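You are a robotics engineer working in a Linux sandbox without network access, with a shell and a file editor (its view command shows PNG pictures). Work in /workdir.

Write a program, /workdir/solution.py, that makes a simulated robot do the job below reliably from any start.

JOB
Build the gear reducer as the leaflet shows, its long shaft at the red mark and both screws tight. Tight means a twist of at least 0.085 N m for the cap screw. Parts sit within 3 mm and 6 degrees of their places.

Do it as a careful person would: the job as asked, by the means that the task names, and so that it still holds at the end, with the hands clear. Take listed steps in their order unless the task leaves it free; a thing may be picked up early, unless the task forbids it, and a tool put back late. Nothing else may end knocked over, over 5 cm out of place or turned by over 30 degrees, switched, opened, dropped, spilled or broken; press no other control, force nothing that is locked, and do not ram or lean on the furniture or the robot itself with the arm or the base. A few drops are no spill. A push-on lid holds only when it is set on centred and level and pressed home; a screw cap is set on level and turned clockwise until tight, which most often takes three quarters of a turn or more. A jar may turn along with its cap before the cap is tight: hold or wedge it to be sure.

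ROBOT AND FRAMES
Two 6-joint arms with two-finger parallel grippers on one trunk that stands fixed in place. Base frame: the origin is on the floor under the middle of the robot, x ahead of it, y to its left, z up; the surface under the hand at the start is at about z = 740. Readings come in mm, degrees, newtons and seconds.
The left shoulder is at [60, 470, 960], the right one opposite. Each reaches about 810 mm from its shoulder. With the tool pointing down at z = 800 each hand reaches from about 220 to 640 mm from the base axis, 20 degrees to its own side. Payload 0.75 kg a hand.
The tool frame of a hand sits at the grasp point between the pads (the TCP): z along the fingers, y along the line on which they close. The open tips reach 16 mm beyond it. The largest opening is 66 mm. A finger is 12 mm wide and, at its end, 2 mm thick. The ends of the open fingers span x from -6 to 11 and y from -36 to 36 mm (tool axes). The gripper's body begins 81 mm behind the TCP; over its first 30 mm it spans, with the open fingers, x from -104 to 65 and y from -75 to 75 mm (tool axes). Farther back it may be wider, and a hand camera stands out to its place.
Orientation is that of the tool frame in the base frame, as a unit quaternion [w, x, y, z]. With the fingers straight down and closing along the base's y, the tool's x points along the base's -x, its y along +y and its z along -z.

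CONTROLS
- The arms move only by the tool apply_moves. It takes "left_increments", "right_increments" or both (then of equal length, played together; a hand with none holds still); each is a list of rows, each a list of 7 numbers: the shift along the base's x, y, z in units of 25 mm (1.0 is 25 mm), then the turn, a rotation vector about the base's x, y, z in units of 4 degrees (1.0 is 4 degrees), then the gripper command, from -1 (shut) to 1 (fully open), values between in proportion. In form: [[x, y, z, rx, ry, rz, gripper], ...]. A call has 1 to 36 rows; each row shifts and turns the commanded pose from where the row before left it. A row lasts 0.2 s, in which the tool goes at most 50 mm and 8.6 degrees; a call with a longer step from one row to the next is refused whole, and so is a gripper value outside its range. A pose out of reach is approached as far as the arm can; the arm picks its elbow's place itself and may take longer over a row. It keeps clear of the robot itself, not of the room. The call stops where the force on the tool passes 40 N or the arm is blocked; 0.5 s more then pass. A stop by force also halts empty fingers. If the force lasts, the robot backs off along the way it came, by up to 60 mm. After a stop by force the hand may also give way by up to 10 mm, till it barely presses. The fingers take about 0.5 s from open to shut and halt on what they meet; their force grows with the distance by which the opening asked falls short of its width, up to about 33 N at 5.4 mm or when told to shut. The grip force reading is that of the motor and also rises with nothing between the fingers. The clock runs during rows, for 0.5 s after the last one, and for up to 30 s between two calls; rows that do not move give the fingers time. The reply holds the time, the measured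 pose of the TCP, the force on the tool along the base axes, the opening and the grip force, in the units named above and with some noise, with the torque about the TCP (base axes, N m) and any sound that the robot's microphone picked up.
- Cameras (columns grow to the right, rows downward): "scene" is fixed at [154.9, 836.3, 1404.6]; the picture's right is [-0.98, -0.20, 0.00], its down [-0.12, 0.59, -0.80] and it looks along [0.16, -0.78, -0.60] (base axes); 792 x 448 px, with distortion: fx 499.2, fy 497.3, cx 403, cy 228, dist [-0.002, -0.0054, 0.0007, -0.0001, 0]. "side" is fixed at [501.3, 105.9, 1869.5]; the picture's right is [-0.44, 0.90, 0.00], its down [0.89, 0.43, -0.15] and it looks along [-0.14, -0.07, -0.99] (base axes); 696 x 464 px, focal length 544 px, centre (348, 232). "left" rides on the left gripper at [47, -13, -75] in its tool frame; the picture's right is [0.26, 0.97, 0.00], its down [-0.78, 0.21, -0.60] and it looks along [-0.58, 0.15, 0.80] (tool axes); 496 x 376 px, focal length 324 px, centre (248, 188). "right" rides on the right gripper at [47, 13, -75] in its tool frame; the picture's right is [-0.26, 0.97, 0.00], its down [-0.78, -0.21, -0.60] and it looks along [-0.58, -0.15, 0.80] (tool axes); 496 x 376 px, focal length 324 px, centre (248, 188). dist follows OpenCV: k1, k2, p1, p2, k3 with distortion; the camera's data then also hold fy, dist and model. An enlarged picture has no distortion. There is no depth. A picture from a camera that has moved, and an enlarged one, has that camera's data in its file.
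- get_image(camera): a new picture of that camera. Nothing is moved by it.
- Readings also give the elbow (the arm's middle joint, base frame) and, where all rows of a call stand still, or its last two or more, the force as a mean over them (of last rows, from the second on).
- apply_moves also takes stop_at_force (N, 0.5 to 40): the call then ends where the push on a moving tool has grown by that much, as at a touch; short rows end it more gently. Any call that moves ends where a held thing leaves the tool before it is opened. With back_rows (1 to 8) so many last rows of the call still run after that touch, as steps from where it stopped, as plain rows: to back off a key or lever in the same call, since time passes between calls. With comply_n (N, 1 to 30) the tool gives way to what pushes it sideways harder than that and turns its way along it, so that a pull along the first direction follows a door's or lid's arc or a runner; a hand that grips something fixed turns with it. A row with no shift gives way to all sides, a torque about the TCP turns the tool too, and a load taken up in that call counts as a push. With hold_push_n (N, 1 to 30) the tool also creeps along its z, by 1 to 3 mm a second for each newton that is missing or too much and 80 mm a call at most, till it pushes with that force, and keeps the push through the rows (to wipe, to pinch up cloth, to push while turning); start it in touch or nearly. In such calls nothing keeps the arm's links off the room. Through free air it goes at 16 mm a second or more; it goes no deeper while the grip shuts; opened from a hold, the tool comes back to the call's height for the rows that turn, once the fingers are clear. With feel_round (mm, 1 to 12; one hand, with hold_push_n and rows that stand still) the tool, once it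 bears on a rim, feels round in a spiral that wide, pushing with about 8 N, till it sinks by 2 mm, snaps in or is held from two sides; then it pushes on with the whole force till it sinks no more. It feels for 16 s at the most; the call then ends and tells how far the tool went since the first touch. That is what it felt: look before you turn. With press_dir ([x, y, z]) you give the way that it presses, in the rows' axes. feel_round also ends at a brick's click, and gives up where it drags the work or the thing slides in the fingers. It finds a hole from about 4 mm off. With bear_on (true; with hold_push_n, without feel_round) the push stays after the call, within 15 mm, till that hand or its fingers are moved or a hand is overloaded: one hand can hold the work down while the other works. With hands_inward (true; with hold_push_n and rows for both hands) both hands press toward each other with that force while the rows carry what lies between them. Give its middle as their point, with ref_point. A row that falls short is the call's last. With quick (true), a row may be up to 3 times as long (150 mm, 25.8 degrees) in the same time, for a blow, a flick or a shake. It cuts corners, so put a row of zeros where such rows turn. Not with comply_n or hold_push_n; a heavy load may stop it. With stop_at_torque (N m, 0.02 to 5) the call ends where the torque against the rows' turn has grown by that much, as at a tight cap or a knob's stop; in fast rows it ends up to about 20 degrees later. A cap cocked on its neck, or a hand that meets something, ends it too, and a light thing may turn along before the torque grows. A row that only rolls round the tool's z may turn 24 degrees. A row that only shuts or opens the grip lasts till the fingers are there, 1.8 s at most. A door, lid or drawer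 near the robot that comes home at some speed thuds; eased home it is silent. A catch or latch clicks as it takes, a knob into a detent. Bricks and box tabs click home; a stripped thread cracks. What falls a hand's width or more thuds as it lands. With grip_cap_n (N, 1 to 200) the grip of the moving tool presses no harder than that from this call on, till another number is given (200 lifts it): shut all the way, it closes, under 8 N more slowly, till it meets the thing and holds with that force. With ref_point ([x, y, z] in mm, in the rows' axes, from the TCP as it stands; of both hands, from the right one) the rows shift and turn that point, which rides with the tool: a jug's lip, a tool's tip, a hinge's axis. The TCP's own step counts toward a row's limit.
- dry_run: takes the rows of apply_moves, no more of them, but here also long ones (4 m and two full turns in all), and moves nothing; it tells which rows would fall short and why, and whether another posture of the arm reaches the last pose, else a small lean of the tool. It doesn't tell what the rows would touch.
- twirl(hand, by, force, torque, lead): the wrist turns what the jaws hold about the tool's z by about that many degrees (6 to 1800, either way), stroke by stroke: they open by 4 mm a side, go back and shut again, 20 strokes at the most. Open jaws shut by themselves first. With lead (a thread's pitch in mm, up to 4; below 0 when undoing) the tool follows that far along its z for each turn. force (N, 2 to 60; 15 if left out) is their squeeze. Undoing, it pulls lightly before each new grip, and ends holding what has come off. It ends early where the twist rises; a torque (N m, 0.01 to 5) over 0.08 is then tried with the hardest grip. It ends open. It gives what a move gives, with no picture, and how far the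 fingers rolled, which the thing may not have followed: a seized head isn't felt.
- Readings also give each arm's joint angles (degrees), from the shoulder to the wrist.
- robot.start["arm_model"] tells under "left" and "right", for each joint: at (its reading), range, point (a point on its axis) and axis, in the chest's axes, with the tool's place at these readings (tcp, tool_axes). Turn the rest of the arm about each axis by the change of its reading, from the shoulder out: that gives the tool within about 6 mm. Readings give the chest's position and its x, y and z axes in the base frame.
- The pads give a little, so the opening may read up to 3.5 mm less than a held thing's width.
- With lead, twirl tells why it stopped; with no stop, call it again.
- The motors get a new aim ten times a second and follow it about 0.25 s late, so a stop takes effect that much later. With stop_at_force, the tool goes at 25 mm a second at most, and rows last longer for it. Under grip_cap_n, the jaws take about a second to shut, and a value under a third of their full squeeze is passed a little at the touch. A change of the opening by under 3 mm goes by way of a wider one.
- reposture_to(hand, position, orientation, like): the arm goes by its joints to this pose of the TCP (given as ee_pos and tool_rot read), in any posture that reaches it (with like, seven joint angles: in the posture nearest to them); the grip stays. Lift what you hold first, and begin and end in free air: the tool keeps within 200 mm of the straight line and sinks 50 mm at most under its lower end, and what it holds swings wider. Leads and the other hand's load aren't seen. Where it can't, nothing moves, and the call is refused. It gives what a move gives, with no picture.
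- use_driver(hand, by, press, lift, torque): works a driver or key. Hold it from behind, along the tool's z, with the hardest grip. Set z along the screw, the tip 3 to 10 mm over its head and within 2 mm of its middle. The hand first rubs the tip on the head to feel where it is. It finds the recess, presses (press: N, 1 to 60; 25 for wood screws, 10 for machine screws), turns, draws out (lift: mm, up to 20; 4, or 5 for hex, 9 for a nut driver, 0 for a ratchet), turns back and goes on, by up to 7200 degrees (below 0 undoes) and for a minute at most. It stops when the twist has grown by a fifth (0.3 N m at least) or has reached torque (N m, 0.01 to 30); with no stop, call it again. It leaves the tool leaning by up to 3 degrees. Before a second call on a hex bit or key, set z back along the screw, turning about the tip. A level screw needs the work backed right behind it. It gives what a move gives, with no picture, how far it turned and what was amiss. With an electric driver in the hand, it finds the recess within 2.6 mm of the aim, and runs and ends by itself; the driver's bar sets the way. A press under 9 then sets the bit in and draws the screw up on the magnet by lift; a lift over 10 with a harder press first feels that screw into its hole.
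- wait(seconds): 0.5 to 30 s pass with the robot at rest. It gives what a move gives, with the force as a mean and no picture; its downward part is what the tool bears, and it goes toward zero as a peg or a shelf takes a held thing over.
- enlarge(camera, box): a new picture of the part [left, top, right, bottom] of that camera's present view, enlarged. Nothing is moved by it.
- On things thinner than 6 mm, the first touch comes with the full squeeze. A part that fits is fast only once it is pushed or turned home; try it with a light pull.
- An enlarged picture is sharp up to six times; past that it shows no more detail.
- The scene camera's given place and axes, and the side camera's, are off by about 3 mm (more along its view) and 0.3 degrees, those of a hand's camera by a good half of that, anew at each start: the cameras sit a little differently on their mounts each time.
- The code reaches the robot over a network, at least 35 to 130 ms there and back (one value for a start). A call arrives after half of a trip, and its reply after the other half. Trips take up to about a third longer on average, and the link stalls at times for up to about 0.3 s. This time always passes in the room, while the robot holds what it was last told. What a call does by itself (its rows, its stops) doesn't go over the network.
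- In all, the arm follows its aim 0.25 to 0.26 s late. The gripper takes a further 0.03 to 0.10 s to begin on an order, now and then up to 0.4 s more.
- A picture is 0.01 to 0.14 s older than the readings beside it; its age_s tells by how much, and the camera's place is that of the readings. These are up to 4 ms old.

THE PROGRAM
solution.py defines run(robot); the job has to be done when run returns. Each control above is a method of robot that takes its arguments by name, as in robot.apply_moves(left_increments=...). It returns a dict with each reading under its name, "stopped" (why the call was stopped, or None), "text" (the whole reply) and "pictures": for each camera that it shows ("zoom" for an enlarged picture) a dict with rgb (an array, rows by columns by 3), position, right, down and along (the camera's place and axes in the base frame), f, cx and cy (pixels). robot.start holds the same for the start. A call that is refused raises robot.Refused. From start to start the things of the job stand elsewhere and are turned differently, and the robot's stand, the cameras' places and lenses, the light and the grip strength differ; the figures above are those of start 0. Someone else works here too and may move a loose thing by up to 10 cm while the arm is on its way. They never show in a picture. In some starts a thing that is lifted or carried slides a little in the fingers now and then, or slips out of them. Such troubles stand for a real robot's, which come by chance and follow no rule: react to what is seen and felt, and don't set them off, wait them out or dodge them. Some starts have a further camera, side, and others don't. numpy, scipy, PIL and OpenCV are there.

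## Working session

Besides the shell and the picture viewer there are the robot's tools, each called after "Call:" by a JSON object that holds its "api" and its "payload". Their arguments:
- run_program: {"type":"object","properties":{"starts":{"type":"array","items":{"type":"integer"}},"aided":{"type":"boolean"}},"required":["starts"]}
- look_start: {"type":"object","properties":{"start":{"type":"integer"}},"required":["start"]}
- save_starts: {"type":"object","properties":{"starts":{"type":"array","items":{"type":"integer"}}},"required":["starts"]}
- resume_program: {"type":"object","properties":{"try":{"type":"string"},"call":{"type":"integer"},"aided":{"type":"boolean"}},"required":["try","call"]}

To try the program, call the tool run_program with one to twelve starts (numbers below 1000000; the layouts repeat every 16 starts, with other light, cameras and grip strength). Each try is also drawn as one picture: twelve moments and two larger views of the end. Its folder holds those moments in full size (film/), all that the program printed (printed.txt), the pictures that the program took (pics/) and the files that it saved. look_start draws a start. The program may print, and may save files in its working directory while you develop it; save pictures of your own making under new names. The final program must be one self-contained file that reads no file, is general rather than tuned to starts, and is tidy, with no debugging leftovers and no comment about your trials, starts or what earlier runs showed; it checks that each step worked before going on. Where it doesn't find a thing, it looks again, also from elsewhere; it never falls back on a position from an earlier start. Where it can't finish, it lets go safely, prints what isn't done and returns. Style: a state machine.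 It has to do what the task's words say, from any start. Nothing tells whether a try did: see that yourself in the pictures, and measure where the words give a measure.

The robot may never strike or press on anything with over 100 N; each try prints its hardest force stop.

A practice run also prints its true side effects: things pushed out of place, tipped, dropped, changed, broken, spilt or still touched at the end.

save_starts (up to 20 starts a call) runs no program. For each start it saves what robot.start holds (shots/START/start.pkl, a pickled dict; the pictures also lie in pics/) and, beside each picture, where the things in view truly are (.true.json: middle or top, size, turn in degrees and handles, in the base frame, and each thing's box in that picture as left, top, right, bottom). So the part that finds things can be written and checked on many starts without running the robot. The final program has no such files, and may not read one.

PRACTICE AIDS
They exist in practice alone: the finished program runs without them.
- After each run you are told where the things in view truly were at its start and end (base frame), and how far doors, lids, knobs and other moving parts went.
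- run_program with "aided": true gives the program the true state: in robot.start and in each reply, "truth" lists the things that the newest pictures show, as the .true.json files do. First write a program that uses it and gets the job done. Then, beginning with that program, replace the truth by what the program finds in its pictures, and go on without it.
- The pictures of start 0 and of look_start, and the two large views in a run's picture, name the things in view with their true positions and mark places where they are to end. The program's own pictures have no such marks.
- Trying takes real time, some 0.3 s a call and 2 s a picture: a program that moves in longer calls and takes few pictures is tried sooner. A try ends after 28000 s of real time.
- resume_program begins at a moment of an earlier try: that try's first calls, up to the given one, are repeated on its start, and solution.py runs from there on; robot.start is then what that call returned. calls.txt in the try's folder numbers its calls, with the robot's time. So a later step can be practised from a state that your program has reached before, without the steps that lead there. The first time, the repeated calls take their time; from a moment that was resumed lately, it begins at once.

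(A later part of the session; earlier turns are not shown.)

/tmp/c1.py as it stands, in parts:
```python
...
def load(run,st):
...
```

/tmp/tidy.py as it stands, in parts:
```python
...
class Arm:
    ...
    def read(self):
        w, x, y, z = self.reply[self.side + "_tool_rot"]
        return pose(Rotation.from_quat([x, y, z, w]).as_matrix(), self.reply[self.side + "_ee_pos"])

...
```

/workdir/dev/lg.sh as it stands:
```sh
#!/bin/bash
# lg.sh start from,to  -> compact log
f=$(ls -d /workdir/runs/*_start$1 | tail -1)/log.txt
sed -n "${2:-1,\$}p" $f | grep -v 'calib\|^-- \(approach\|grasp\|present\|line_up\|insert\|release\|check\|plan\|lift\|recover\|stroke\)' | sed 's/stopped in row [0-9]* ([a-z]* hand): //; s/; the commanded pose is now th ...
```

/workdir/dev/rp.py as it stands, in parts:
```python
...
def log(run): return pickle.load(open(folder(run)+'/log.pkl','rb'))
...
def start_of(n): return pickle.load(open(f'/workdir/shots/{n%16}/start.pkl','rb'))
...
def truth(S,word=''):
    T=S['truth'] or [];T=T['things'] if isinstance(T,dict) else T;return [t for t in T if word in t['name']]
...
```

```bash
cd /workdir; dev/lg.sh 241 551,724 175 | grep -v '^touch'
```

```text
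===== leg bridge bar left 9.45 pitch 40 180 [401.8 -23.1 751.3] False
-- survey l bridge bar t 1207.9 call 762
base 0.68 78 [0.1 0.2 0.4 1.2 0.5 0.7] p765
part long shaft 0.64 57 [-61.2 0.4 122.6] -115.25 was [-59.4 0.9] -113.15 p766
part short shaft 0.52 29 [2 -0.3 104.8] -130.73 was [0.8 2.4] -129.7 p767
part stepped shaft 0.54 30 [56.8 -0.5 104.7] -160.19 was [59.7 -1.5] -145.28 p768
inspect bridge bar 0.83 109 [0 0 0.1 0.6 -2 0.5] 87.54 p770 [([393, -26, 757], -93, 0)]
grasp [0 -0.2 0 -0.6 0.2 0.3] 27.9
held 0.86 121 [0.4 0.5 0.2 -1.8 -0.1 1.2] 27.9 p778
base 0.76 57 [0 0.2 -0.5 0.2 -0.6 1 ] p779
held 0.83 116 [-0.3 0 0 -0.1 0 -0.1] 27.9 p781
base 0 0 [0 0 0 0 0 -1] p782
dip 0 30 [0 0] [0.2 0.5 0.2 -0.5 1.3 29 ] [-0.2 0.1 0 -1.3 -0.8 26.7] [0.3 -0.4 -0.5]
more [-0.5 -0.6 -0.2 2 -2.3 28.2] [0.9 -0.3 -1.4]
held 0.86 109 [0.1 6.5 0 0.5 0 0 ] 27.7 p790
dip 1 30 [1.5 -1.4] [-0.4 -0.1 0.1 -3.1 0.9 37 ] [-0.3 0.1 -0.1 -3.3 -0.3 27.7] [-1.7 0.4 -1.2]
more [-0.2 -0.1 -0.2 -2.7 -0.5 26.2] [-0.8 0.9 0.9]
more [-0.7 -0.7 0.1 -0.2 -1.6 26.2] [-0.6 -0.1 -1 ]
held 0.88 113 [0.2 0 0 0.2 0 0 ] 27.7 p796
dip 2 30 [3.2 -1.9] [-0.1 -0.4 0 -1.3 0.4 28.6] [-0.3 -0.4 -0.2 -1.5 -0.4 29.9] [-1.2 1.3 -0.2]
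held 0.86 107 [-0.3 1.5 0 -0.3 0 -0.1] 27.7 p800
dip 3 30 [4.3 -1.8] [-0.1 -0.1 0.3 -5 3.6 35.2] [-0.6 -0.8 0.1 -2.3 1.1 30.3] [-1.8 0.9 -1.3]
held 0.8 76 [1.4 3 0 0.2 0.2 0.3] 27.7 p804
dip 4 30 [5.6 -2.5] [-0.1 0.6 0.5 -6.9 6.4 23.4] [-0.4 -0.6 -0.1 -4.5 3.8 26.1] [-2.5 1.3 -1.4]
more [-0.2 -0.1 0 -5.3 4.2 21.4] [-1 0.2 -1.7]
dip 0 20 [5.6 -2.5] [-0.2 -0.1 0 -5.3 4.2 21.4] [-0.4 -0.7 0 -3.4 3.1 21.3] [-2.5 1.9 0.1]
held 0.81 67 [-0.3 8.1 -0.2 -0.4 0 -0.1] 27.4 p810
!!!! Jam('the bridge bar has swivelled in the fingers')
-- set_aside l bridge bar t 1282.7 call 811
!!!! "the bridge bar can't be seated with this grip"
-- set_down l bridge bar t 1282.7 call 811
held 0.88 113 [-0.3 0 0 -0.2 -0.1 -0.3] 27.4 p814
identify large gear 0.78 0.54 0.28 0.21 [223.7 -902.2 729.1] 7.38 3.94 p816
held 0.88 112 [0 0 0 0.2 0 0.1] 27.4 p818
stood [-0.3 0 0.1 0.2 -1 2.7]
inspect bridge bar 0.88 115 [0 0.1 -0.3 0.9 -1.3 0.5] 59.84 p829 [([394, 197, 745], -121, 0)]
===== leg bridge bar left 13.68 pitch 40 180 [402.5 199.9 739.3] False
-- survey l bridge bar t 1307.2 call 828
base 0.74 85 [0.1 0.2 0 -0.4 0.2 0.3] p831
part long shaft 0.64 57 [-61 0.2 122.5] -113.42 was [-59.4 0.9] -113.15 p832
part short shaft 0.54 30 [2.4 -0.2 104.9] -130.2 was [0.8 2.4] -129.7 p833
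part stepped shaft 0.58 32 [57.5 -0.5 105 ] -131.85 was [59.7 -1.5] -145.28 p834
inspect bridge bar 0.88 115 [0.1 0 0 -0.2 -0.3 0.6] 59.85 p836 [([394, 197, 745], -121, 0)]
grasp [-0.4 -0.3 -0.2 -0.6 1.3 -1.7] 27.5
held 0.84 110 [-0.4 0 0 -1.8 -0.2 1.2] 27.5 p846
base 0.76 58 [0 0.2 -0.5 0.6 -0.5 0.6] p847
held 0.77 101 [-0.7 0.1 0 -0.2 -0.1 -0.1] 27.5 p849
base 0 0 [0 0 0 0 0 -1.3] p850
dip 0 30 [0 0] [0.1 0.1 0.3 0 0.5 30 ] [-0.2 0.1 0.4 -0.4 -0.2 23.3] [4.7 -1.9 1.4]
dip 0 20 [0 0] [-0.2 0.1 0.4 -0.4 -0.2 23.3] [-0.4 -0.4 0.3 1.5 -0.7 19.5] [-7.6 4.6 2.4]
held 0.36 48 [-3.9 -0.2 0 4.8 -0.4 1.1] 28 p858
dip 1 20 [-0.7 1.8] [0.2 0 0.3 -0.8 2.2 19.7] [-0.7 -0.5 0.1 1.5 0.4 20.4] [1.4 -0.6 5.7]
held 0.86 106 [1.2 7.9 0.2 0.6 0.1 0.4] 27.8 p862
dip 2 20 [-2.4 -0.3] [-0.4 0 0.3 -2.9 1 24.5] [-0.5 -0.3 0.3 -1.6 0 19.6] [-2.4 1.8 3.5]
held 0.82 68 [1.1 8.9 0 -0.3 0.1 0.3] 28 p866
dip 3 20 [-1.3 -2.1] [-0.9 -0.2 0.3 -15.3 7.9 20.4] [-0.9 -0.6 0.6 -13 6.9 20.4] [0.3 0.3 8.8]
held 0.81 70 [-0.1 8.4 -0.2 -0.5 0 0.1] 27.5 p870
!!!! Jam('the bridge bar has swivelled in the fingers')
-- set_aside l bridge bar t 1371.2 call 871
!!!! "the bridge bar can't be seated with this grip"
-- set_down l bridge bar t 1371.2 call 871
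held 0.81 104 [-1.3 -0.3 0 -0.3 -0.2 -0.3] 27.5 p874
held 0.86 111 [0.5 -0.1 0 0.2 0.1 0.2] 27.5 p877
stood [-0.1 0.1 -0.1 -0.3 -0.6 1.4]
inspect bridge bar 0.79 105 [0 0.1 0 0.3 -0.9 0.7] 119.92 p887 [([394, 197, 745], -61, 0)]
===== leg bridge bar left 19.39 pitch 40 0 [401.3 200.7 739.3] False
-- survey l bridge bar t 1392.8 call 886
base 0.67 77 [0.1 0.2 -0.1 0 0.1 -0.2] p889
part long shaft 0.67 60 [-59.1 0 122.6] -115 was [-59.4 0.9] -113.15 p890
part short shaft 0.53 29 [2.6 -0.1 105.2] -131.32 was [0.8 2.4] -129.7 p891
part stepped shaft 0.64 35 [56.8 -0.9 105 ] -131.83 was [59.7 -1.5] -145.28 p892
inspect bridge bar 0.88 135 [0.1 -0.1 0 -1.3 1.2 0.7] 119.88 p895 [([394, 197, 745], -61, 0)]
grasp [0 0.2 0 -0.6 0.2 -1.6] 27.6
tight travel left [618.1 172 930.5] (np.float64(-22.11091464359069), np.float64(-1014.3291450586064))
TEXT 903 left hand REACH: row 8 (row 8: joint 5 at its end (1 is at the shoulder); short by 22 mm and 0 degrees)
held 0.87 122 [-0.7 0 0 2.3 0.1 1.2] 27.9 p906
base 0 0 [0 0 0 0 0 -1.1] p907
TEXT 907 left hand REACH: row 3 (row 3: joint 6 at its end (1 is at the shoulder); short by 5 mm and 5 degrees)
base 0.67 239 [-0.3 0 -0.5 -3.3 -1 -1.1] p910
TEXT 911 left hand REACH: row 1 (row 1: joint 6 at its end (1 is at the shoulder); short by 7 mm and 2 degrees)
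TEXT 912 left hand REACH: row 2 (row 2: joint 6 at its end (1 is at the shoulder); short by 3 mm and 2 degrees)
held 0.86 120 [-0.1 0 0 0 0 0 ] 27.9 p914
base 0 0 [0 0 0 0 0 0.1] p915
TEXT 915 left hand REACH: row 2 (row 2: joint 6 at its end (1 is at the shoulder); short by 4 mm and 4 degrees)
TEXT 916 left hand REACH: row 23 (row 23: joint 4 at its end (1 is at the shoulder); short by 2 mm and 4 degrees)
TEXT 918 left hand REACH: row 28 (row 28: joint 2 at its end (1 is at the shoulder); short by 3 mm and 3 degrees)
TEXT 919 left hand REACH: row 4 (row 4: joint 6 at its end (1 is at the shoulder); short by 2 mm and 6 degrees)
!!!! Setback('the left hand met something on its way')
tight travel left [620.2 170.4 928.1] (np.float64(-13.057794886213719), np.float64(-914.3291450586064))
held 0.8 61 [1.2 -18.1 -1.3 6.7 0 1 ] 27.6 p925
base 0.66 58 [-0.1 -0.2 0.4 0.8 1 1.1] p926
-- set_aside l bridge bar t 1480.4 call 925
!!!! "the bridge bar can't be seated with this grip"
-- set_down l bridge bar t 1480.4 call 925
held 0.87 129 [-0.1 -0.1 0 -0.1 0 0 ] 27.6 p928
held 0.88 131 [0.1 0 0 0.1 0.1 -0.1] 27.6 p931
stood [-0.2 -0.1 0.8 0 1.3 1.1]
inspect bridge bar 0.88 119 [0 -0.1 0 -0.8 1.3 0.5] -119.2 p942 [([394, 197, 745], 60, 0)]
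===== leg bridge bar left 14.63 pitch 45 0 [402.7 199.5 739.3] False
-- survey l bridge bar t 1505.6 call 941
base 0.64 67 [0 0.1 0.7 0.1 0.9 0.2] p944
part long shaft 0.61 54 [-58 0.1 122.9] -111.91 was [-59.4 0.9] -113.15 p945
part short shaft 0.29 16 [-0.5 2.3 104.6] -148.3 was [0.8 2.4] -129.7 p946
part stepped shaft 0.47 19 [62.8 0.1 105.4] -149.05 was [59.7 -1.5] -145.28 p947
inspect bridge bar 0.84 109 [-0.1 0 0 -0.1 -0.2 0.4] -119.21 p949 [([394, 197, 745], 60, 0)]
grasp [-0.1 -0.3 0.1 -0.3 0.1 -2 ] 27.4
held 0.76 97 [-1.7 -0.5 0.2 -2.1 -0.1 1.8] 27.3 p959
base 0.28 17 [-0.1 0.1 -1.3 -0.1 0.9 0 ] p960
base 0.55 198 [-0.2 -0.1 -0.7 -0.4 -1.4 -0.2] p963
held 0.68 81 [-0.9 -0.1 -0.1 -0.3 -0.2 0.3] 27.3 p966
base 0 0 [0 0 0 0 0 0] p967
dip 0 30 [0 0] [-0.4 0.1 0.1 0.2 0.1 32.2] [0.1 0.1 -0.2 0.7 0.5 27.1] [-2.8 1.7 1.7]
more [0.2 -0.1 -0.1 1.5 0.2 25.6] [1.2 -0.5 -2.6]
more [-0.2 -0.3 -0.1 1.5 -0.4 22.9] [-3.9 2.4 0.5]
dip 0 20 [0 0] [-0.2 -0.3 -0.1 1.5 -0.4 22.9] [-0.4 -0.3 -0.1 2.1 -1.4 22.8] [-7.4 4.2 5.8]
held 0.81 107 [3.6 -9 0.1 4.7 0.5 0 ] 27.4 p976
dip 1 20 [-1.7 1 ] [0.8 0.9 0.3 -4.4 3.7 10.1] [0.5 0.4 -0.1 -3.2 2.2 12.1] [-2.3 0.7 -1.4]
dip 0 13 [-1.7 1 ] [0.5 0.4 -0.1 -3.2 2.2 12.1] [0.5 0.6 0.2 -3.5 2.4 2.7] [1.6 -2.4 -5.6]
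down [-0.4 -0.2 0.1 -1 1.3 1.4] [3.2 -1.5 7.5]
held 0.87 87 [-0.9 0.3 0 -1 -0.1 0.2] 27.3 p981
inserted [0 0.7 0.1 -1.2 2.3 1.7]
seated 0.69 18 | 0.95 113 [0 -0.1 -0.1 -3.8 -1.9 0.4] | 0.94 113 [-0.5 -0.1 -0.1 -4 -2 0.6] p985 [([565, 32, 837], 90, 0)]
```

```bash
cd /workdir; python3 dev/ov.py 4 0.62 027:241:765,810,831,870,889,910,926,944; cat > /tmp/t3.py <<'E'
exec(open('/workdir/dev/rp.py').read())
L=log('027:241')['snaps']
for p in (765,831,889,907,910,914,925,926,944,963,985):
    print(p,[(t['name'].split()[0]+t['name'].split()[-1][0],[int(x) for x in t['centre']],t['tilt']) for t in truth(L[p]) if t['name'].split()[-1] in('shaft','bar')])
E
python3 /tmp/t3.py; sed -n '/    def moving_points/,/^    def support/p' src/50_bench.py
```

```text
765 [('longs', [564, -31, 813], 0), ('shorts', [565, 30, 804], 0), ('steppeds', [565, 90, 804], 0), ('bridgeb', [393, -26, 757], 0)]
831 [('longs', [564, -31, 813], 0), ('shorts', [565, 30, 804], 0), ('steppeds', [565, 90, 804], 0), ('bridgeb', [394, 197, 745], 0)]
889 [('longs', [565, -31, 813], 0), ('shorts', [565, 30, 804], 0), ('steppeds', [565, 90, 804], 0), ('bridgeb', [394, 197, 745], 0)]
907 [('longs', [565, -31, 813], 0), ('shorts', [565, 30, 804], 0), ('steppeds', [565, 90, 804], 0), ('bridgeb', [520, 176, 934], 60)]
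910 [('longs', [565, -31, 813], 0), ('shorts', [565, 30, 804], 0), ('steppeds', [565, 90, 804], 0), ('bridgeb', [515, 178, 935], 63)]
914 [('longs', [565, -31, 813], 0), ('shorts', [565, 30, 804], 0), ('steppeds', [565, 90, 804], 0), ('bridgeb', [517, 175, 941], 63)]
925 [('longs', [564, -31, 813], 0), ('shorts', [697, -36, 768], 128), ('steppeds', [666, 135, 764], 60), ('bridgeb', [609, 152, 909], 21)]
926 [('longs', [564, -31, 813], 0), ('shorts', [697, -36, 768], 128), ('steppeds', [666, 135, 764], 60), ('bridgeb', [609, 152, 909], 21)]
944 [('longs', [564, -31, 813], 0), ('shorts', [697, -36, 768], 128), ('steppeds', [666, 135, 764], 60), ('bridgeb', [394, 197, 745], 0)]
963 [('longs', [564, -31, 813], 0), ('shorts', [697, -36, 768], 128), ('steppeds', [666, 135, 764], 60), ('bridgeb', [354, 513, 981], 45)]
985 [('longs', [564, -29, 813], 3), ('shorts', [697, -36, 768], 128), ('steppeds', [666, 135, 764], 60), ('bridgeb', [565, 32, 837], 0)]
    def moving_points(self, arm):
        points = hand_points(max(arm.opening(), arm.grip))
        if arm.load:
            points = np.vstack([points] + [carry(arm.in_hand, solid.corners * [k, 1, 1])
                                           for solid in arm.load.solids for k in np.linspace(0, 1, 8)])
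        return points

    def travel(self, arm, goal):
        """Takes the tool to the goal, in an arch as high as it takes to pass over the things."""
        start, end = arm.joints(arm.tool()), arm.joints(goal)
        share = np.linspace(0, 1, 25)[:, None]
        level = arm.at(start + (end - start) * share)
        points = self.moving_points(arm)
        ends = self.clearance(level[[0, -1]], points)
        along = np.r_[0, np.cumsum(norm(np.diff(level[:, :3, 3], axis=0), axis=1))]
        wanted = np.minimum(25, np.minimum(ends[0] - 1 + along / 3, ends[1] - 1 + (along[-1] - along) / 3))
        options = []
        for top in self.table + np.arange(0, 300, 25):
            tools = level.copy()
            tools[:, 2, 3] = np.maximum(tools[:, 2, 3], top)
            path = arm.joints(tools)
            path[:, 2] = np.maximum(path[:, 2], min(start[2], end[2], 24))
            spare = (self.clearance(arm.at(path), points, 26) - wanted).min()
            options.append((min(spare, 0), -top, path))
            if spare >= 0:
                break
        path = max(options, key=lambda option: option[:2])[2]
        rise, fall = (np.linspace(a, b, 5) for a, b in ((start, path[0]), (path[-1], end)))
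        if max(o[0] for o in options) < -2: say("   tight travel", arm.side, goal[:3, 3], max(o[:2] for o in options))  #dev
        if arm.follow(np.vstack([rise[1:], path[1:], fall[1:]]), 25.0 if arm.load else 35.0):
            raise Setback("the %s hand was stopped on its way" % arm.side)

    def park(self, arm):
        """Takes the arm out to its own side, high over the table."""
        goal = hand_pose(np.r_[arm.shoulder[0] + 300, arm.shoulder[1] * 1.1, self.table + 240], 0, 0)
        if norm(arm.tool()[:3, 3] - goal[:3, 3]) > 40:
            self.travel(arm, goal)

    def make_way_for(self, arm):
        for other in self.arms:
            if other is not arm:
                self.park(other)

    def viewpoints(self, arm, point, distances, pitches, turns, leans=(0,), room=30.0):
        """The tool poses, of those asked for, from which the camera sees the point over the fingers and the hand is free."""
        distance, pitch, turn, lean = grid(distances, pitches, turns, leans)
        tools = hand_pose(np.zeros(3), arm.bearing(point) + turn, pitch, lean)
        sight = arm.mount[:3, 3] + (arm.mount[:3, :3] @ [0, -0.25, 0.97]) * distance[:, None]
        tools[:, :3, 3] = point - (tools[:, :3, :3] @ sight[..., None])[..., 0]
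        tools = tools[arm.ease(tools) > 5]
        return tools[self.clearance(tools, self.moving_points(arm), room + 1) > room]
```

View /tmp/a.png

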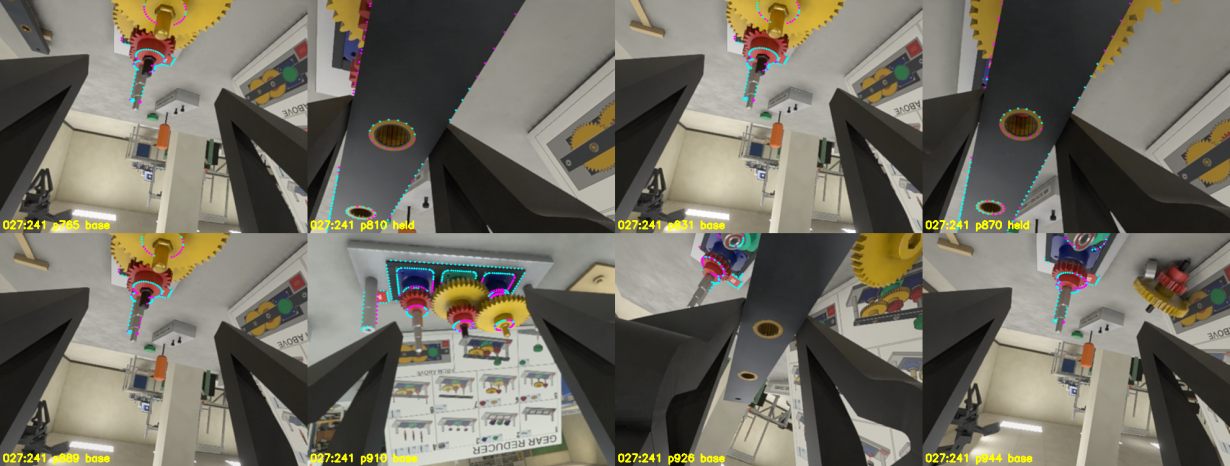

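```bash
cd /workdir; cat src/20_arm.py; grep -c "tight travel" runs/02[567]*/log.txt | grep -v ":0"
```

```text
# ---------------------------------------------------------------- the arms

MAX_OPENING = 66.0
JOINT_LEVER = np.array([9.0, 9.0, 6.0, 3.5, 3.5, 1.0])  # mm at the tool for a degree at the joint


class Arm:
    """One arm: kinematics, calibration and motion. Poses are true poses unless they are called read."""

    def __init__(self, robot, side):
        self.robot, self.side = robot, side
        start = robot.start
        model = start["arm_model"][side]
        points = np.array(model["point"]) + start["chest position"]
        tool = pose(Rotation.from_matrix(np.transpose(model["tool_axes"])).as_matrix(),
                    np.add(model["tcp"], start["chest position"]))
        self.shoulder = points[1]
        self.upper, self.fore = norm(points[3] - points[1]), norm(points[5] - points[3])
        self.hand = norm(tool[:3, 3] - points[5])
        ahead, _, up = rot(2, -self.bearing(points[5])) @ (points[3] - points[1])
        self.bend = np.degrees(np.arctan2(ahead, up)) - model["at"][1]
        self.reply = start
        self.mount = inv(self.read()) @ camera_pose(start["pictures"][side])
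        self.errors = np.zeros(18)  # of the joints' zeros, the camera's seat and the arm's own seat
        joints = self.inverse(self.read())
        self.command = self.forward(joints + self.slack(joints)[0])  # a guess at first, as the robot doesn't tell it
        self.grip = MAX_OPENING
        self.load, self.in_hand = None, None  # the shape that it holds, and its pose in the tool frame

    def forward(self, q):
        q = np.asarray(q, float)
        waist = rot(2, q[..., 0])
        fore = waist @ rot(1, q[..., 1] + q[..., 2])
        R = fore @ rot(2, q[..., 3]) @ rot(1, q[..., 4]) @ rot(2, q[..., 5])
        upper = (waist @ rot(1, q[..., 1] + self.bend))[..., 2]
        return pose(R, self.shoulder + self.upper * upper + self.fore * fore[..., 2] + self.hand * R[..., 2])

    def inverse(self, T):
        """Joint angles, elbow up; a pose that is too far gives the stretched arm."""
        wrist = T[..., :3, 3] - self.hand * T[..., :3, 2] - self.shoulder
        reach = np.minimum(norm(wrist, axis=-1), self.upper + self.fore - 1e-6)
        waist = np.degrees(np.arctan2(wrist[..., 1], wrist[..., 0]))
        line = np.degrees(np.arctan2(norm(wrist[..., :2], axis=-1), wrist[..., 2]))
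        rise, fall = (np.degrees(np.arccos(np.clip((a * a + reach ** 2 - b * b) / (2 * a * reach), -1, 1)))
                      for a, b in ((self.upper, self.fore), (self.fore, self.upper)))
        W = np.swapaxes(rot(2, waist) @ rot(1, line + fall), -1, -2) @ T[..., :3, :3]
        return np.stack([waist, line - rise - self.bend, rise + fall + self.bend,
                         np.degrees(np.arctan2(W[..., 1, 2], W[..., 0, 2])), tilt_of(W),
                         np.degrees(np.arctan2(W[..., 2, 1], -W[..., 2, 0]))], -1)

    def stand(self):
        return pose(p=self.shoulder) @ from_twist(self.errors[12:]) @ pose(p=-self.shoulder)

    def at(self, q):
        """The tool's true pose at these joint readings."""
        return self.stand() @ self.forward(q + self.errors[:6])

    def joints(self, T):
        """The joint readings at which the tool truly has this pose."""
        return self.inverse(inv(self.stand()) @ T) - self.errors[:6]

    def ease(self, T):
        """Degrees to spare at the tightest joint; negative out of reach."""
        q = self.joints(T)
        low, high = [-120, -60, 22, -80, 12, -172], [120, 67, 150, 80, 123, 172]
        return np.minimum(q - low, high - q).min(-1)

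    def bearing(self, points):
        """The direction in which points lie from the shoulder."""
        return np.degrees(np.arctan2(points[..., 1] - self.shoulder[1], points[..., 0] - self.shoulder[0]))

    def read(self):
        w, x, y, z = self.reply[self.side + "_tool_rot"]
        return pose(Rotation.from_quat([x, y, z, w]).as_matrix(), self.reply[self.side + "_ee_pos"])

    def tool(self):
        return self.at(self.inverse(self.read()))

    def lens(self):
        """The camera's pose in the tool frame."""
        return self.mount @ from_twist(self.errors[6:12])

    def opening(self):
        return self.reply[self.side + "_opening"]

    def force(self):
        return np.array(self.reply[self.side + "_wrist_force"])

    def held(self):
        """The load where it is now."""
        return Thing(self.load, self.tool() @ self.in_hand)

    def slack(self, q):
        """How far each joint's command has to lead it against gravity, and how much more against friction."""
        upper, fore = (np.sin(np.radians(angle)) for angle in (q[..., 1] + self.bend, q[..., 1] + q[..., 2]))
        hand = (rot(2, -q[..., 0]) @ self.forward(q)[..., :3, :3])[..., 2]
        elbow = 0.42 * fore + 0.1 * hand[..., 0]
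        shoulder = np.abs(0.66 * upper + elbow)
        none = np.zeros_like(elbow)
        return (np.stack([none, -1.35 * shoulder, -1.05 * elbow, none, none, none], -1),
                np.stack([none, 0.65 * shoulder, none, none, none, none], -1) + [0.12, 0.22, 0.38, 0.16, 0.2, 0.15])

    def send(self, commands, **options):
        """Plays read poses as rows; returns why the robot stopped, or None."""
        stopped = None
        for first in range(0, len(commands), 36):
            rows, before = [], self.command
            for T in commands[first:first + 36]:
                step = np.r_[(T[:3, 3] - before[:3, 3]) / 25, turn_of(T @ inv(before)) / 4]
                rows.append(step.tolist() + [2 * self.grip / MAX_OPENING - 1])
                before = T
            self.reply = self.robot.apply_moves(**{self.side + "_increments": rows}, **options)
            stopped = self.reply["stopped"]
            self.command = self.read() if stopped else before
            if stopped:
                break
        if self.load and self.opening() < 0.6 * self.load.width - 2:
            shape, self.load = self.load, None
            raise Slip(shape, self.tool()[:3, 3], "slipped from the fingers")
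        return stopped

    def follow(self, path, speed=40.0, turn=7.0, free=True, **options):
        """Moves along joint readings (rows of six), starting and ending gently, and allows for sag and friction."""
        here = self.inverse(self.read())
        path = np.vstack([here, path])
        sag, friction = self.slack(path)
        aims, heading = [self.inverse(self.command)], np.zeros(6)
        for k in range(1, len(path)):
            step = path[k] - path[k - 1]
            heading = np.where(np.abs(step) * JOINT_LEVER > 0.2, np.sign(step), heading)
            aims.append(path[k] + sag[k] + friction[k] * heading)
        fine = np.vstack([np.linspace(a, b, 12, endpoint=False) for a, b in zip(aims, aims[1:])] + [aims[-1]])
        poses = self.forward(fine)
        rows = np.maximum(norm(np.diff(poses[:, :3, 3], axis=0), axis=1) / speed,
                          norm(turn_of(poses[1:] @ inv(poses[:-1])), axis=1) / turn)
        progress = np.r_[0, np.cumsum(rows + 1e-6)]
        count = max(int(progress[-1]), 1)
        while True:
            count += 1
            pace = np.minimum(np.minimum(np.arange(1, count + 1) * 0.35, np.arange(count, 0, -1) * 0.25), 1)
            if pace.sum() >= progress[-1]:
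                break
        marks = np.cumsum(pace) / pace.sum() * progress[-1]
        stopped = self.send(self.forward(np.stack([np.interp(marks, progress, column) for column in fine.T], 1)), **options)
        there = self.inverse(self.read())
        MOVES.append((self.side, here, path, aims[-1], there, speed, self.load and self.load.name, self.force(), self.reply[self.side + "_moment"], free))  #dev
        if free and not stopped:
            lag = aims[-1] - there - sag[-1]
            expected = np.where((there - path[-2]) * heading > 0.05, friction[-1] * heading,
                                np.clip(lag, -friction[-1], friction[-1]))
            self.command = self.forward(aims[-1] + 0.6 * (expected - lag))
        return stopped

    def straight(self, T):
        """Tool poses along the straight way to the pose."""
        here = self.tool()
        count = 1 + int(max(norm(T[:3, 3] - here[:3, 3]) / 15, norm(turn_of(T @ inv(here))) / 10))
        return np.array([between(here, T, (k + 1) / count) for k in range(count)])

    def line(self, T, speed=20.0, **options):
        return self.follow(self.joints(self.straight(T)), speed, **options)

    def lift(self, height, speed=10.0, **options):
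        """Moves straight up, as far as the arm's reach allows."""
        tools = shift(z=np.linspace(0, height, 9)) @ self.tool()
        ease = self.ease(tools)
        return self.line(tools[ease > min(ease[0], 0) - 4][-1], speed, **options)

    def settle(self, T, tolerance=1.0, speed=20.0):
        """Moves to the pose and makes up for what the soft joints leave over."""
        for attempt in range(4):
            miss = to_twist(inv(T) @ self.tool())
            if norm(miss[3:]) < tolerance and norm(miss[:3]) < max(tolerance, 0.8):
                return
            if (attempt and norm(miss[3:]) > 12 - 2 * attempt) or (attempt < 3 and self.line(T, speed)):
                raise Setback("the %s hand met something on its way" % self.side)

    def touch_down(self, T):
        """Lowers the hand toward the pose, step by step, till the force and the lag tell that its load stands."""
        self.line(shift(z=8) @ T, 3)
        for height in np.arange(6, -3.2, -1.3):
            self.line(shift(z=height) @ T, 1.5, free=False)
            lag = self.tool()[2, 3] - T[2, 3] - height
            say("    touch", height, (self.tool() - T)[:3, 3], self.force())  #dev
            if self.force()[2] + 0.8 * lag > 3.6 + 0.4 * height:
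                return

    def set_grip(self, opening, **options):
        self.grip = float(np.clip(opening, 0, MAX_OPENING))
        return self.send([self.command] * 2, **options)


def camera_pose(picture):
    axes = np.transpose([picture["right"], picture["down"], picture["along"]])
    return pose(Rotation.from_matrix(axes).as_matrix(), picture["position"])
runs/027_start241/log.txt:2
```

```bash
cd /workdir; cat > /tmp/t4.py <<'E'
exec(open('/workdir/dev/rp.py').read())
np.set_printoptions(precision=0)
M=log('027:241')['moves']
bad=[k for k,m in enumerate(M) if np.abs(m[2][-1]-m[4]).max()>12 and m[9]]
print(bad)
k=bad[0]
for j in range(k-1,k+3):
    m=M[j];print(j,m[0],'here',m[1],'goal',m[2][-1],'there',m[4],m[6])
print(M[k][2][::2])
import glob
lo,hi=np.array([-120, -60, 22, -80, 12, -172]),np.array([120, 67, 150, 80, 123, 172])
for d in sorted(glob.glob('/workdir/runs/02[67]*')):
    M=pickle.load(open(d+'/log.pkl','rb'))['moves'];w=[]
    for k,m in enumerate(M):
        e=np.minimum(m[2]-lo,hi-m[2])[:,3:]
        if e.min()<-6 or m[9] and np.abs(m[2][-1]-m[4]).max()>5: w.append((k,np.unravel_index(e.argmin(),e.shape)[1]+4,round(e.min()),round(np.abs(m[2][-1]-m[4]).max())))
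    print(d[-12:],[tuple(map(int,x)) for x in w[:9]])
print(start_of(0)['arm_model']['left']['range'])
E
python3 /tmp/t4.py
```

```text
[595, 596, 599, 600, 601, 602, 603]
594 left here [ -44.   61.   56.   11.  102. -168.] goal [ -44.   59.   57.   11.  104. -167.] there [ -44.   59.   57.   11.  103. -168.] bridge bar
595 left here [ -44.   59.   57.   11.  103. -168.] goal [-18.  56.  33. -38.  81.  73.] there [ -39.   17.  101.   43.   28. -158.] bridge bar
596 left here [ -39.   17.  101.   43.   28. -158.] goal [  8.  -8. 113.   0.  77.   6.] there [ -41.   17.  102.   52.   32. -175.] bridge bar
597 right here [-10.  -9. 113.   3.  79. -11.] goal [ 55.  32.  75. -18.  52.  41.] there [ 55.  32.  75. -18.  52.  41.] None
[[ -44.   59.   57.   11.  103. -168.]
 [ -44.   53.   45.   13.  121. -163.]
 [ -44.   48.   33.   16.  138. -158.]
 [ -42.   52.   24.   10.  140. -141.]
 [ -40.   57.   24.    4.  143. -125.]
 [ -38.   57.   24.   -2.  139. -109.]
 [ -35.   56.   24.   -8.  135.  -92.]
 [ -33.   56.   24.  -12.  131.  -75.]
 [ -31.   56.   24.  -17.  126.  -57.]
 [ -29.   56.   24.  -21.  121.  -38.]
 [ -26.   57.   24.  -24.  116.  -19.]
 [ -24.   57.   24.  -28.  111.    0.]
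 [ -22.   58.   24.  -31.  106.   20.]
 [ -20.   58.   24.  -34.  101.   41.]
 [ -18.   59.   24.  -38.   95.   62.]
 [ -18.   58.   28.  -38.   88.   67.]
 [ -18.   56.   33.  -38.   81.   73.]]
026_start224 []
026_start225 [(296, 4, -74, 17), (297, 4, -76, 15), (298, 4, -90, 10), (299, 4, -90, 10), (300, 4, -91, 9), (301, 4, -82, 20), (302, 4, -60, 20), (303, 4, -63, 17), (304, 4, -92, 7)]
026_start226 []
026_start227 []
026_start228 [(566, 5, 50, 6)]
026_start229 []
026_start230 [(262, 6, 31, 7)]
026_start231 []
026_start233 []
026_start234 [(492, 5, 31, 147), (493, 5, 24, 59), (494, 6, 31, 24), (495, 6, 31, 10)]
026_start238 []
026_start239 [(705, 6, 33, 8)]
027_start240 []
027_start241 [(595, 5, -21, 232), (596, 6, 14, 181), (599, 6, -3, 238), (600, 4, -94, 232), (601, 6, -5, 142), (602, 4, 45, 59), (603, 6, 31, 24), (604, 5, 42, 10)]
027_start242 []
027_start243 [(628, 6, 33, 6)]
027_start244 []
027_start246 [(585, 6, 31, 7)]
027_start248 []
027_start251 [(452, 6, 35, 7)]
027_start252 []
027_start253 []
027_start254 [(570, 6, 30, 8)]
027_start255 [(585, 6, 33, 6)]
[[-175.0, 175.0], [-104.0, 70.0], [0.0, 0.0], [2.0, 178.0], [-175.0, 175.0], [-105.0, 126.0], [-175.0, 175.0]]
```

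```bash
cd /workdir; cat > /tmp/t4.py <<'E'
exec(open('/workdir/dev/rp.py').read())
np.set_printoptions(precision=0)
for run,a,b in (('026:234',490,496),('026:228',566,567),('027:254',570,571)):
  M=log(run)['moves']
  for j in range(a,b):
    m=M[j];print(run,j,m[0],'here',m[1],'goal',m[2][-1],'there',m[4],m[6],len(m[2]))
E
python3 /tmp/t4.py; grep -n "TEXT" runs/026_start234/log.txt | grep -v "torque" | cut -c1-250 | tail -5;  grep -h "TEXT" runs/027*/log.txt | grep -v "torque\|out of reach" | cut -c11-200 | sort | uniq -c | sort -rn | head
```

```text
026:234 490 right here [ 48.  59.  32.  -1.  90. 139.] goal [  49.   58.   33.   -1.   89. -141.] there [  49.   58.   33.   -0.   89. -140.] None 14
026:234 491 right here [  48.   58.   33.   -0.   89. -141.] goal [ 48.  59.  33.  -1.  89. 139.] there [ 48.  59.  31.  -1.  90. 103.] None 14
026:234 492 right here [ 48.  59.  31.  -1.  90. 102.] goal [  49.   59.   32.   -1.   89. -141.] there [48. 66. 16.  1. 99.  6.] None 14
026:234 493 right here [48. 66. 16.  1. 99.  6.] goal [  49.   59.   32.   -1.   89. -141.] there [ 49.  59.  32.  -3.  89. -82.] None 16
026:234 494 right here [ 49.  59.  32.  -3.  89. -82.] goal [  49.   59.   32.   -1.   89. -141.] there [  49.   58.   34.   -1.   88. -117.] None 7
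026:234 495 right here [  49.   58.   34.   -1.   88. -117.] goal [  49.   59.   32.   -1.   89. -141.] there [  49.   59.   32.   -1.   89. -131.] None 4
026:228 566 right here [38. 66. 14. -2. 69. -1.] goal [38. 65. 12. -2. 73. -1.] there [38. 62. 18. -2. 70. -1.] screw 4
027:254 570 left here [-38.  55.  39.   1.  84.  86.] goal [ -37.   54.   41.    1.   82. -142.] there [ -37.   57.   33.   -0.   88. -142.] None 14
600:      TEXT 812 right hand out of reach, approached as far as the arm can: row 8 (row 8: the arm is stretched; short by 3.0 mm and 7.0 degrees)
      1  925 stopped in row 5 (left hand): the held thing left the tool; the commanded pose is now the measured one
      1  518 stopped in row 6 (left hand): the held thing left the tool; the commanded pose is now the measured one
      1  464 heard: thud | stopped in row 15 (right hand): the held thing left the tool; the commanded pose is now the measured one
      1  259 stopped in row 3 (left hand): the held thing left the tool; the commanded pose is now the measured one
      1  1045 stopped in row 4 (right hand): the held thing left the tool; the commanded pose is now the measured one
```

```bash
cd /workdir; s=246; f=runs/027_start$s/log.txt; n=$(grep -n "===== leg hand wheel" $f | head -1 | cut -d: -f1); dev/lg.sh $s $n,$((n+135)) 170 | grep -v '^identify.* 0\.[0-4][0-9]* 0\.[0-9]* \[\|^touch' | head -78
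```

```text
===== leg hand wheel right 7.77 pitch 25 170 [207.9 -401.4 739.6] False
-- survey r hand wheel t 1623.7 call 1027
base 0.83 58 [0.1 -0.1 0.1 -0.5 2.6 -1.4] p1030
part long shaft 0.71 35 [-60.2 0.9 123.3] -135.99 was [-60.1 1.3] -136.69 p1031
inspect hand wheel 0.79 34 [0.1 -0.2 0 -1.1 -0.2 0.9] -0 p1033 [([205, -402, 751], -53, 0)]
grasp [0.1 0.2 -0.2 0.8 -0.2 -0.1] 40.9
held 0.7 32 [1.1 2.3 -0.1 2.2 -0.3 0.3] 40.9 p1040
base 0.83 38 [0 0 0.1 0.8 -0.2 0.9] p1041
part long shaft 0.73 32 [-61.5 0.9 123.4] -140.55 was [-60.2 0.9] -135.99 p1042
held 0.64 29 [0 0 0 -0.1 0 -0.2] 40.9 p1044
base 1 19 [0.1 -0.1 0 0.7 -0.2 0.8] p1045
dip 0 12 [0 0] [0.1 -0.2 0 0.9 -0.1 15.3] [0.5 -0.6 0.1 1.9 1.8 14.7] [0.9 -1 9 ]
swung 35 [0.4 -0.8 0.3 -0.6 2.1 14.6] [0.1 -0.7 3.4]
swung -70 [0.4 -0.2 -0.2 2.4 -1.4 13 ] [-4.2 -7.3 2.1]
dip 1 12 [0 0] [0.2 0 0.2 -0.1 0.5 18.9] [0.5 -1 0.1 3.5 0.7 13.7] [-1.6 -4.2 6.6]
swung 75 [0.1 -0.4 -0.2 -1 0.9 11.2] [-5.7 -5.8 1.2]
held 0.51 23 [-0.6 -13 0 -1.1 0.6 -1.1] 41 p1058
!!!! Jam('the hand wheel has swivelled in the fingers')
held 0.53 24 [-0.7 0.1 0 0.5 -0.3 0.4] 41.1 p1062
base 0.83 38 [0 0 0.2 0.9 -0.6 1.3] p1063
part long shaft 0.57 28 [-61.7 2.6 122.1] -143.71 was [-61.5 0.9] -140.55 p1064
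held 0.4 18 [0.1 0.7 0 -0.3 0.2 -0.2] 41.1 p1066
base 0.8 37 [0 0 0 0.5 -1 1.2] p1067
dip 0 12 [0 0] [0.1 0.1 0 0.2 0 14.5] [0 -0.3 -0.2 1.7 -0.2 12.8] [-0.9 -1.7 5.3]
swung 35 [0.1 -0.4 -0.2 0.5 1.2 12.3] [-6.1 -5.2 1.9]
swung -70 [0.2 -0.2 0 3.5 -1.8 11.9] [-2.2 -5.7 2.5]
dip 1 12 [0 0] [0.1 0 0.1 -0.5 0.3 15.7] [0.5 -0.9 -0.2 2.4 1.2 14.9] [-0.3 -1.5 7.9]
swung 75 [0.4 -0.3 -0.1 0.2 1.1 11.1] [-4.7 -3.5 2.3]
held 0.54 25 [-1.3 -7.6 0 1.2 -0.3 0.6] 41.5 p1080
dip 2 12 [0.1 -1.5] [-0.2 0 0.1 -1.2 -2 12.3] [0.7 -0.2 -0.4 0.2 -0.3 12.7] [-4.5 -3.4 8 ]
swung -75 [-0.2 -0.2 -0.1 1.1 -2.4 9.5] [-2.4 -5.5 1.2]
more [0 -0.5 -0.2 1.7 -1.8 9.2] [-1 -1.9 5.9]
dip 3 12 [0.9 1.2] [0.1 0 -0.2 1.5 0.8 16.1] [0.5 -0.6 0.1 1.7 3 15.1] [0.5 -0.3 6 ]
swung 75 [0.4 -0.1 -0.2 1 2.3 12 ] [-6.4 -4.9 4.1]
dip 4 12 [-1.5 -0.2] [-0.1 -0.4 0.1 -1 0.3 13.5] [0.7 -0.5 -0.3 0.2 0.8 12.4] [-1.4 -1.2 4.8]
swung -75 [0 0 -0.4 1.8 -2.1 10.5] [-1 -5.1 1.3]
more [0.1 -0.8 -0.2 3.1 -1.7 10 ] [-0.9 -1.7 8.1]
held 0.64 30 [-3.2 -15.9 0.2 10.8 -1.3 4.3] 40.9 p1095
!!!! Jam('the hand wheel has swivelled in the fingers')
held 0.6 28 [0 -0.3 0 0.7 0.5 -0.2] 40.9 p1099
base 0.72 72 [-0.3 -0.3 0.1 -6.5 0.3 -1.2] p1100
part long shaft 0.46 24 [-64.7 0.7 123.8] -169.65 was [-61.5 0.9] -140.55 p1101
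held 0.4 18 [-0.1 0.2 0 1 1.1 0 ] 40.9 p1103
base 1 46 [0 0 0 1.5 -0.7 1.2] p1104
dip 0 12 [0 0] [0 -0.2 0 -0.2 0.1 14.7] [-0.1 -0.1 0.4 -0.3 0.1 7.8] [-1.4 -1.2 1.8]
down [0.7 0.1 -0.2 0.2 1.8 5.5] [-0.8 0.7 6.5]
down [0.7 0 -0.1 -0.1 2 5 ] [-1.2 1 4.9]
held 0.29 13 [-0.2 1.5 0 7.6 -4.9 1.7] 40.9 p1112
down [0.5 0.3 0.4 -2.8 3.6 0.2] [-2.1 -0.3 4.8]
held 0.22 10 [2.2 0.2 0 4.4 -2.3 0.8] 41.1 p1114
inserted [0.5 0.3 0.4 -2.8 3.6 0.2]
seated 0 0 | 0.34 12 [3.2 -3.7 0 -1 3.5 -1.5] | 0.38 18 [-0.3 1.9 0 -6.6 -2 6.7] p1118 [([468, 24, 856], -124, 31)]
seated 0.97 90 | 0.13 7 [-0.2 1.9 0 -0.9 0.3 -0.5] | 0.15 8 [-1.7 12.7 -0.3 -5.3 -1.8 4.6] p1120 [([468, 24, 856], -124, 31)]
seated 0.69 44 | 0.15 8 [-1.8 -4.3 0 0.6 -0.6 -1.7] | 0.15 8 [0 -2.2 0 1.7 0.4 8.2] p1122 [([468, 24, 856], -124, 31)]
seated 0.85 73 | 0.13 7 [-2.2 1 0 -3.8 -0.9 -0.6] | 0.12 6 [-2.2 -3.4 0 -0.7 0.1 4.8] p1124 [([468, 24, 856], -124, 31)]
part long shaft 0.58 31 [-61.3 1.9 122.2] -152.5 was [-61.5 0.9] -140.55 p1125
!!!! Setback("the hand wheel doesn't sit in its place")
===== leg hand wheel left 2.74 pitch 20 10 [475.4 11.2 846.5] False
-- survey l hand wheel t 1803.2 call 1125
base 0.86 164 [0.2 0 0.1 -0.1 -0.6 1.5] p1129
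part long shaft 0.18 9 [-59.9 0.5 122.1] -130.11 was [-61.5 0.9] -140.55 p1130
inspect hand wheel 0.41 13 [1.2 -0.5 0 -14.1 1.9 -0.2] -71.65 p1132 [([468, 24, 856], -124, 31)]
inspect hand wheel 0.41 21 [0.7 -4.6 0 -12.4 -0.2 -0.9] -71.64 p1134 [([468, 24, 856], -124, 31)]
!!!! Lost("the hand wheel isn't where it was")
-- take_stock l hand wheel t 1818.8 call 1134
stock ['hand wheel']
!!!! Setback('not found: hand wheel')
-- take_stock l hand wheel t 1917.9 call 1196
stock ['hand wheel']
!!!! Setback('not found: hand wheel')
-- take_stock l hand wheel t 2009.9 call 1260
stock ['hand wheel']
!!!! Setback('not found: hand wheel')
-- take_stock l hand wheel t 2100.7 call 1324
identify hand wheel 0.88 0.4 0.59 0.2 [493.5 -25 790.5] 38.45 92.3 p1369
stock ['hand wheel']
!!!! Setback('not found: hand wheel')
-- take_stock l hand wheel t 2191.3 call 1386
```

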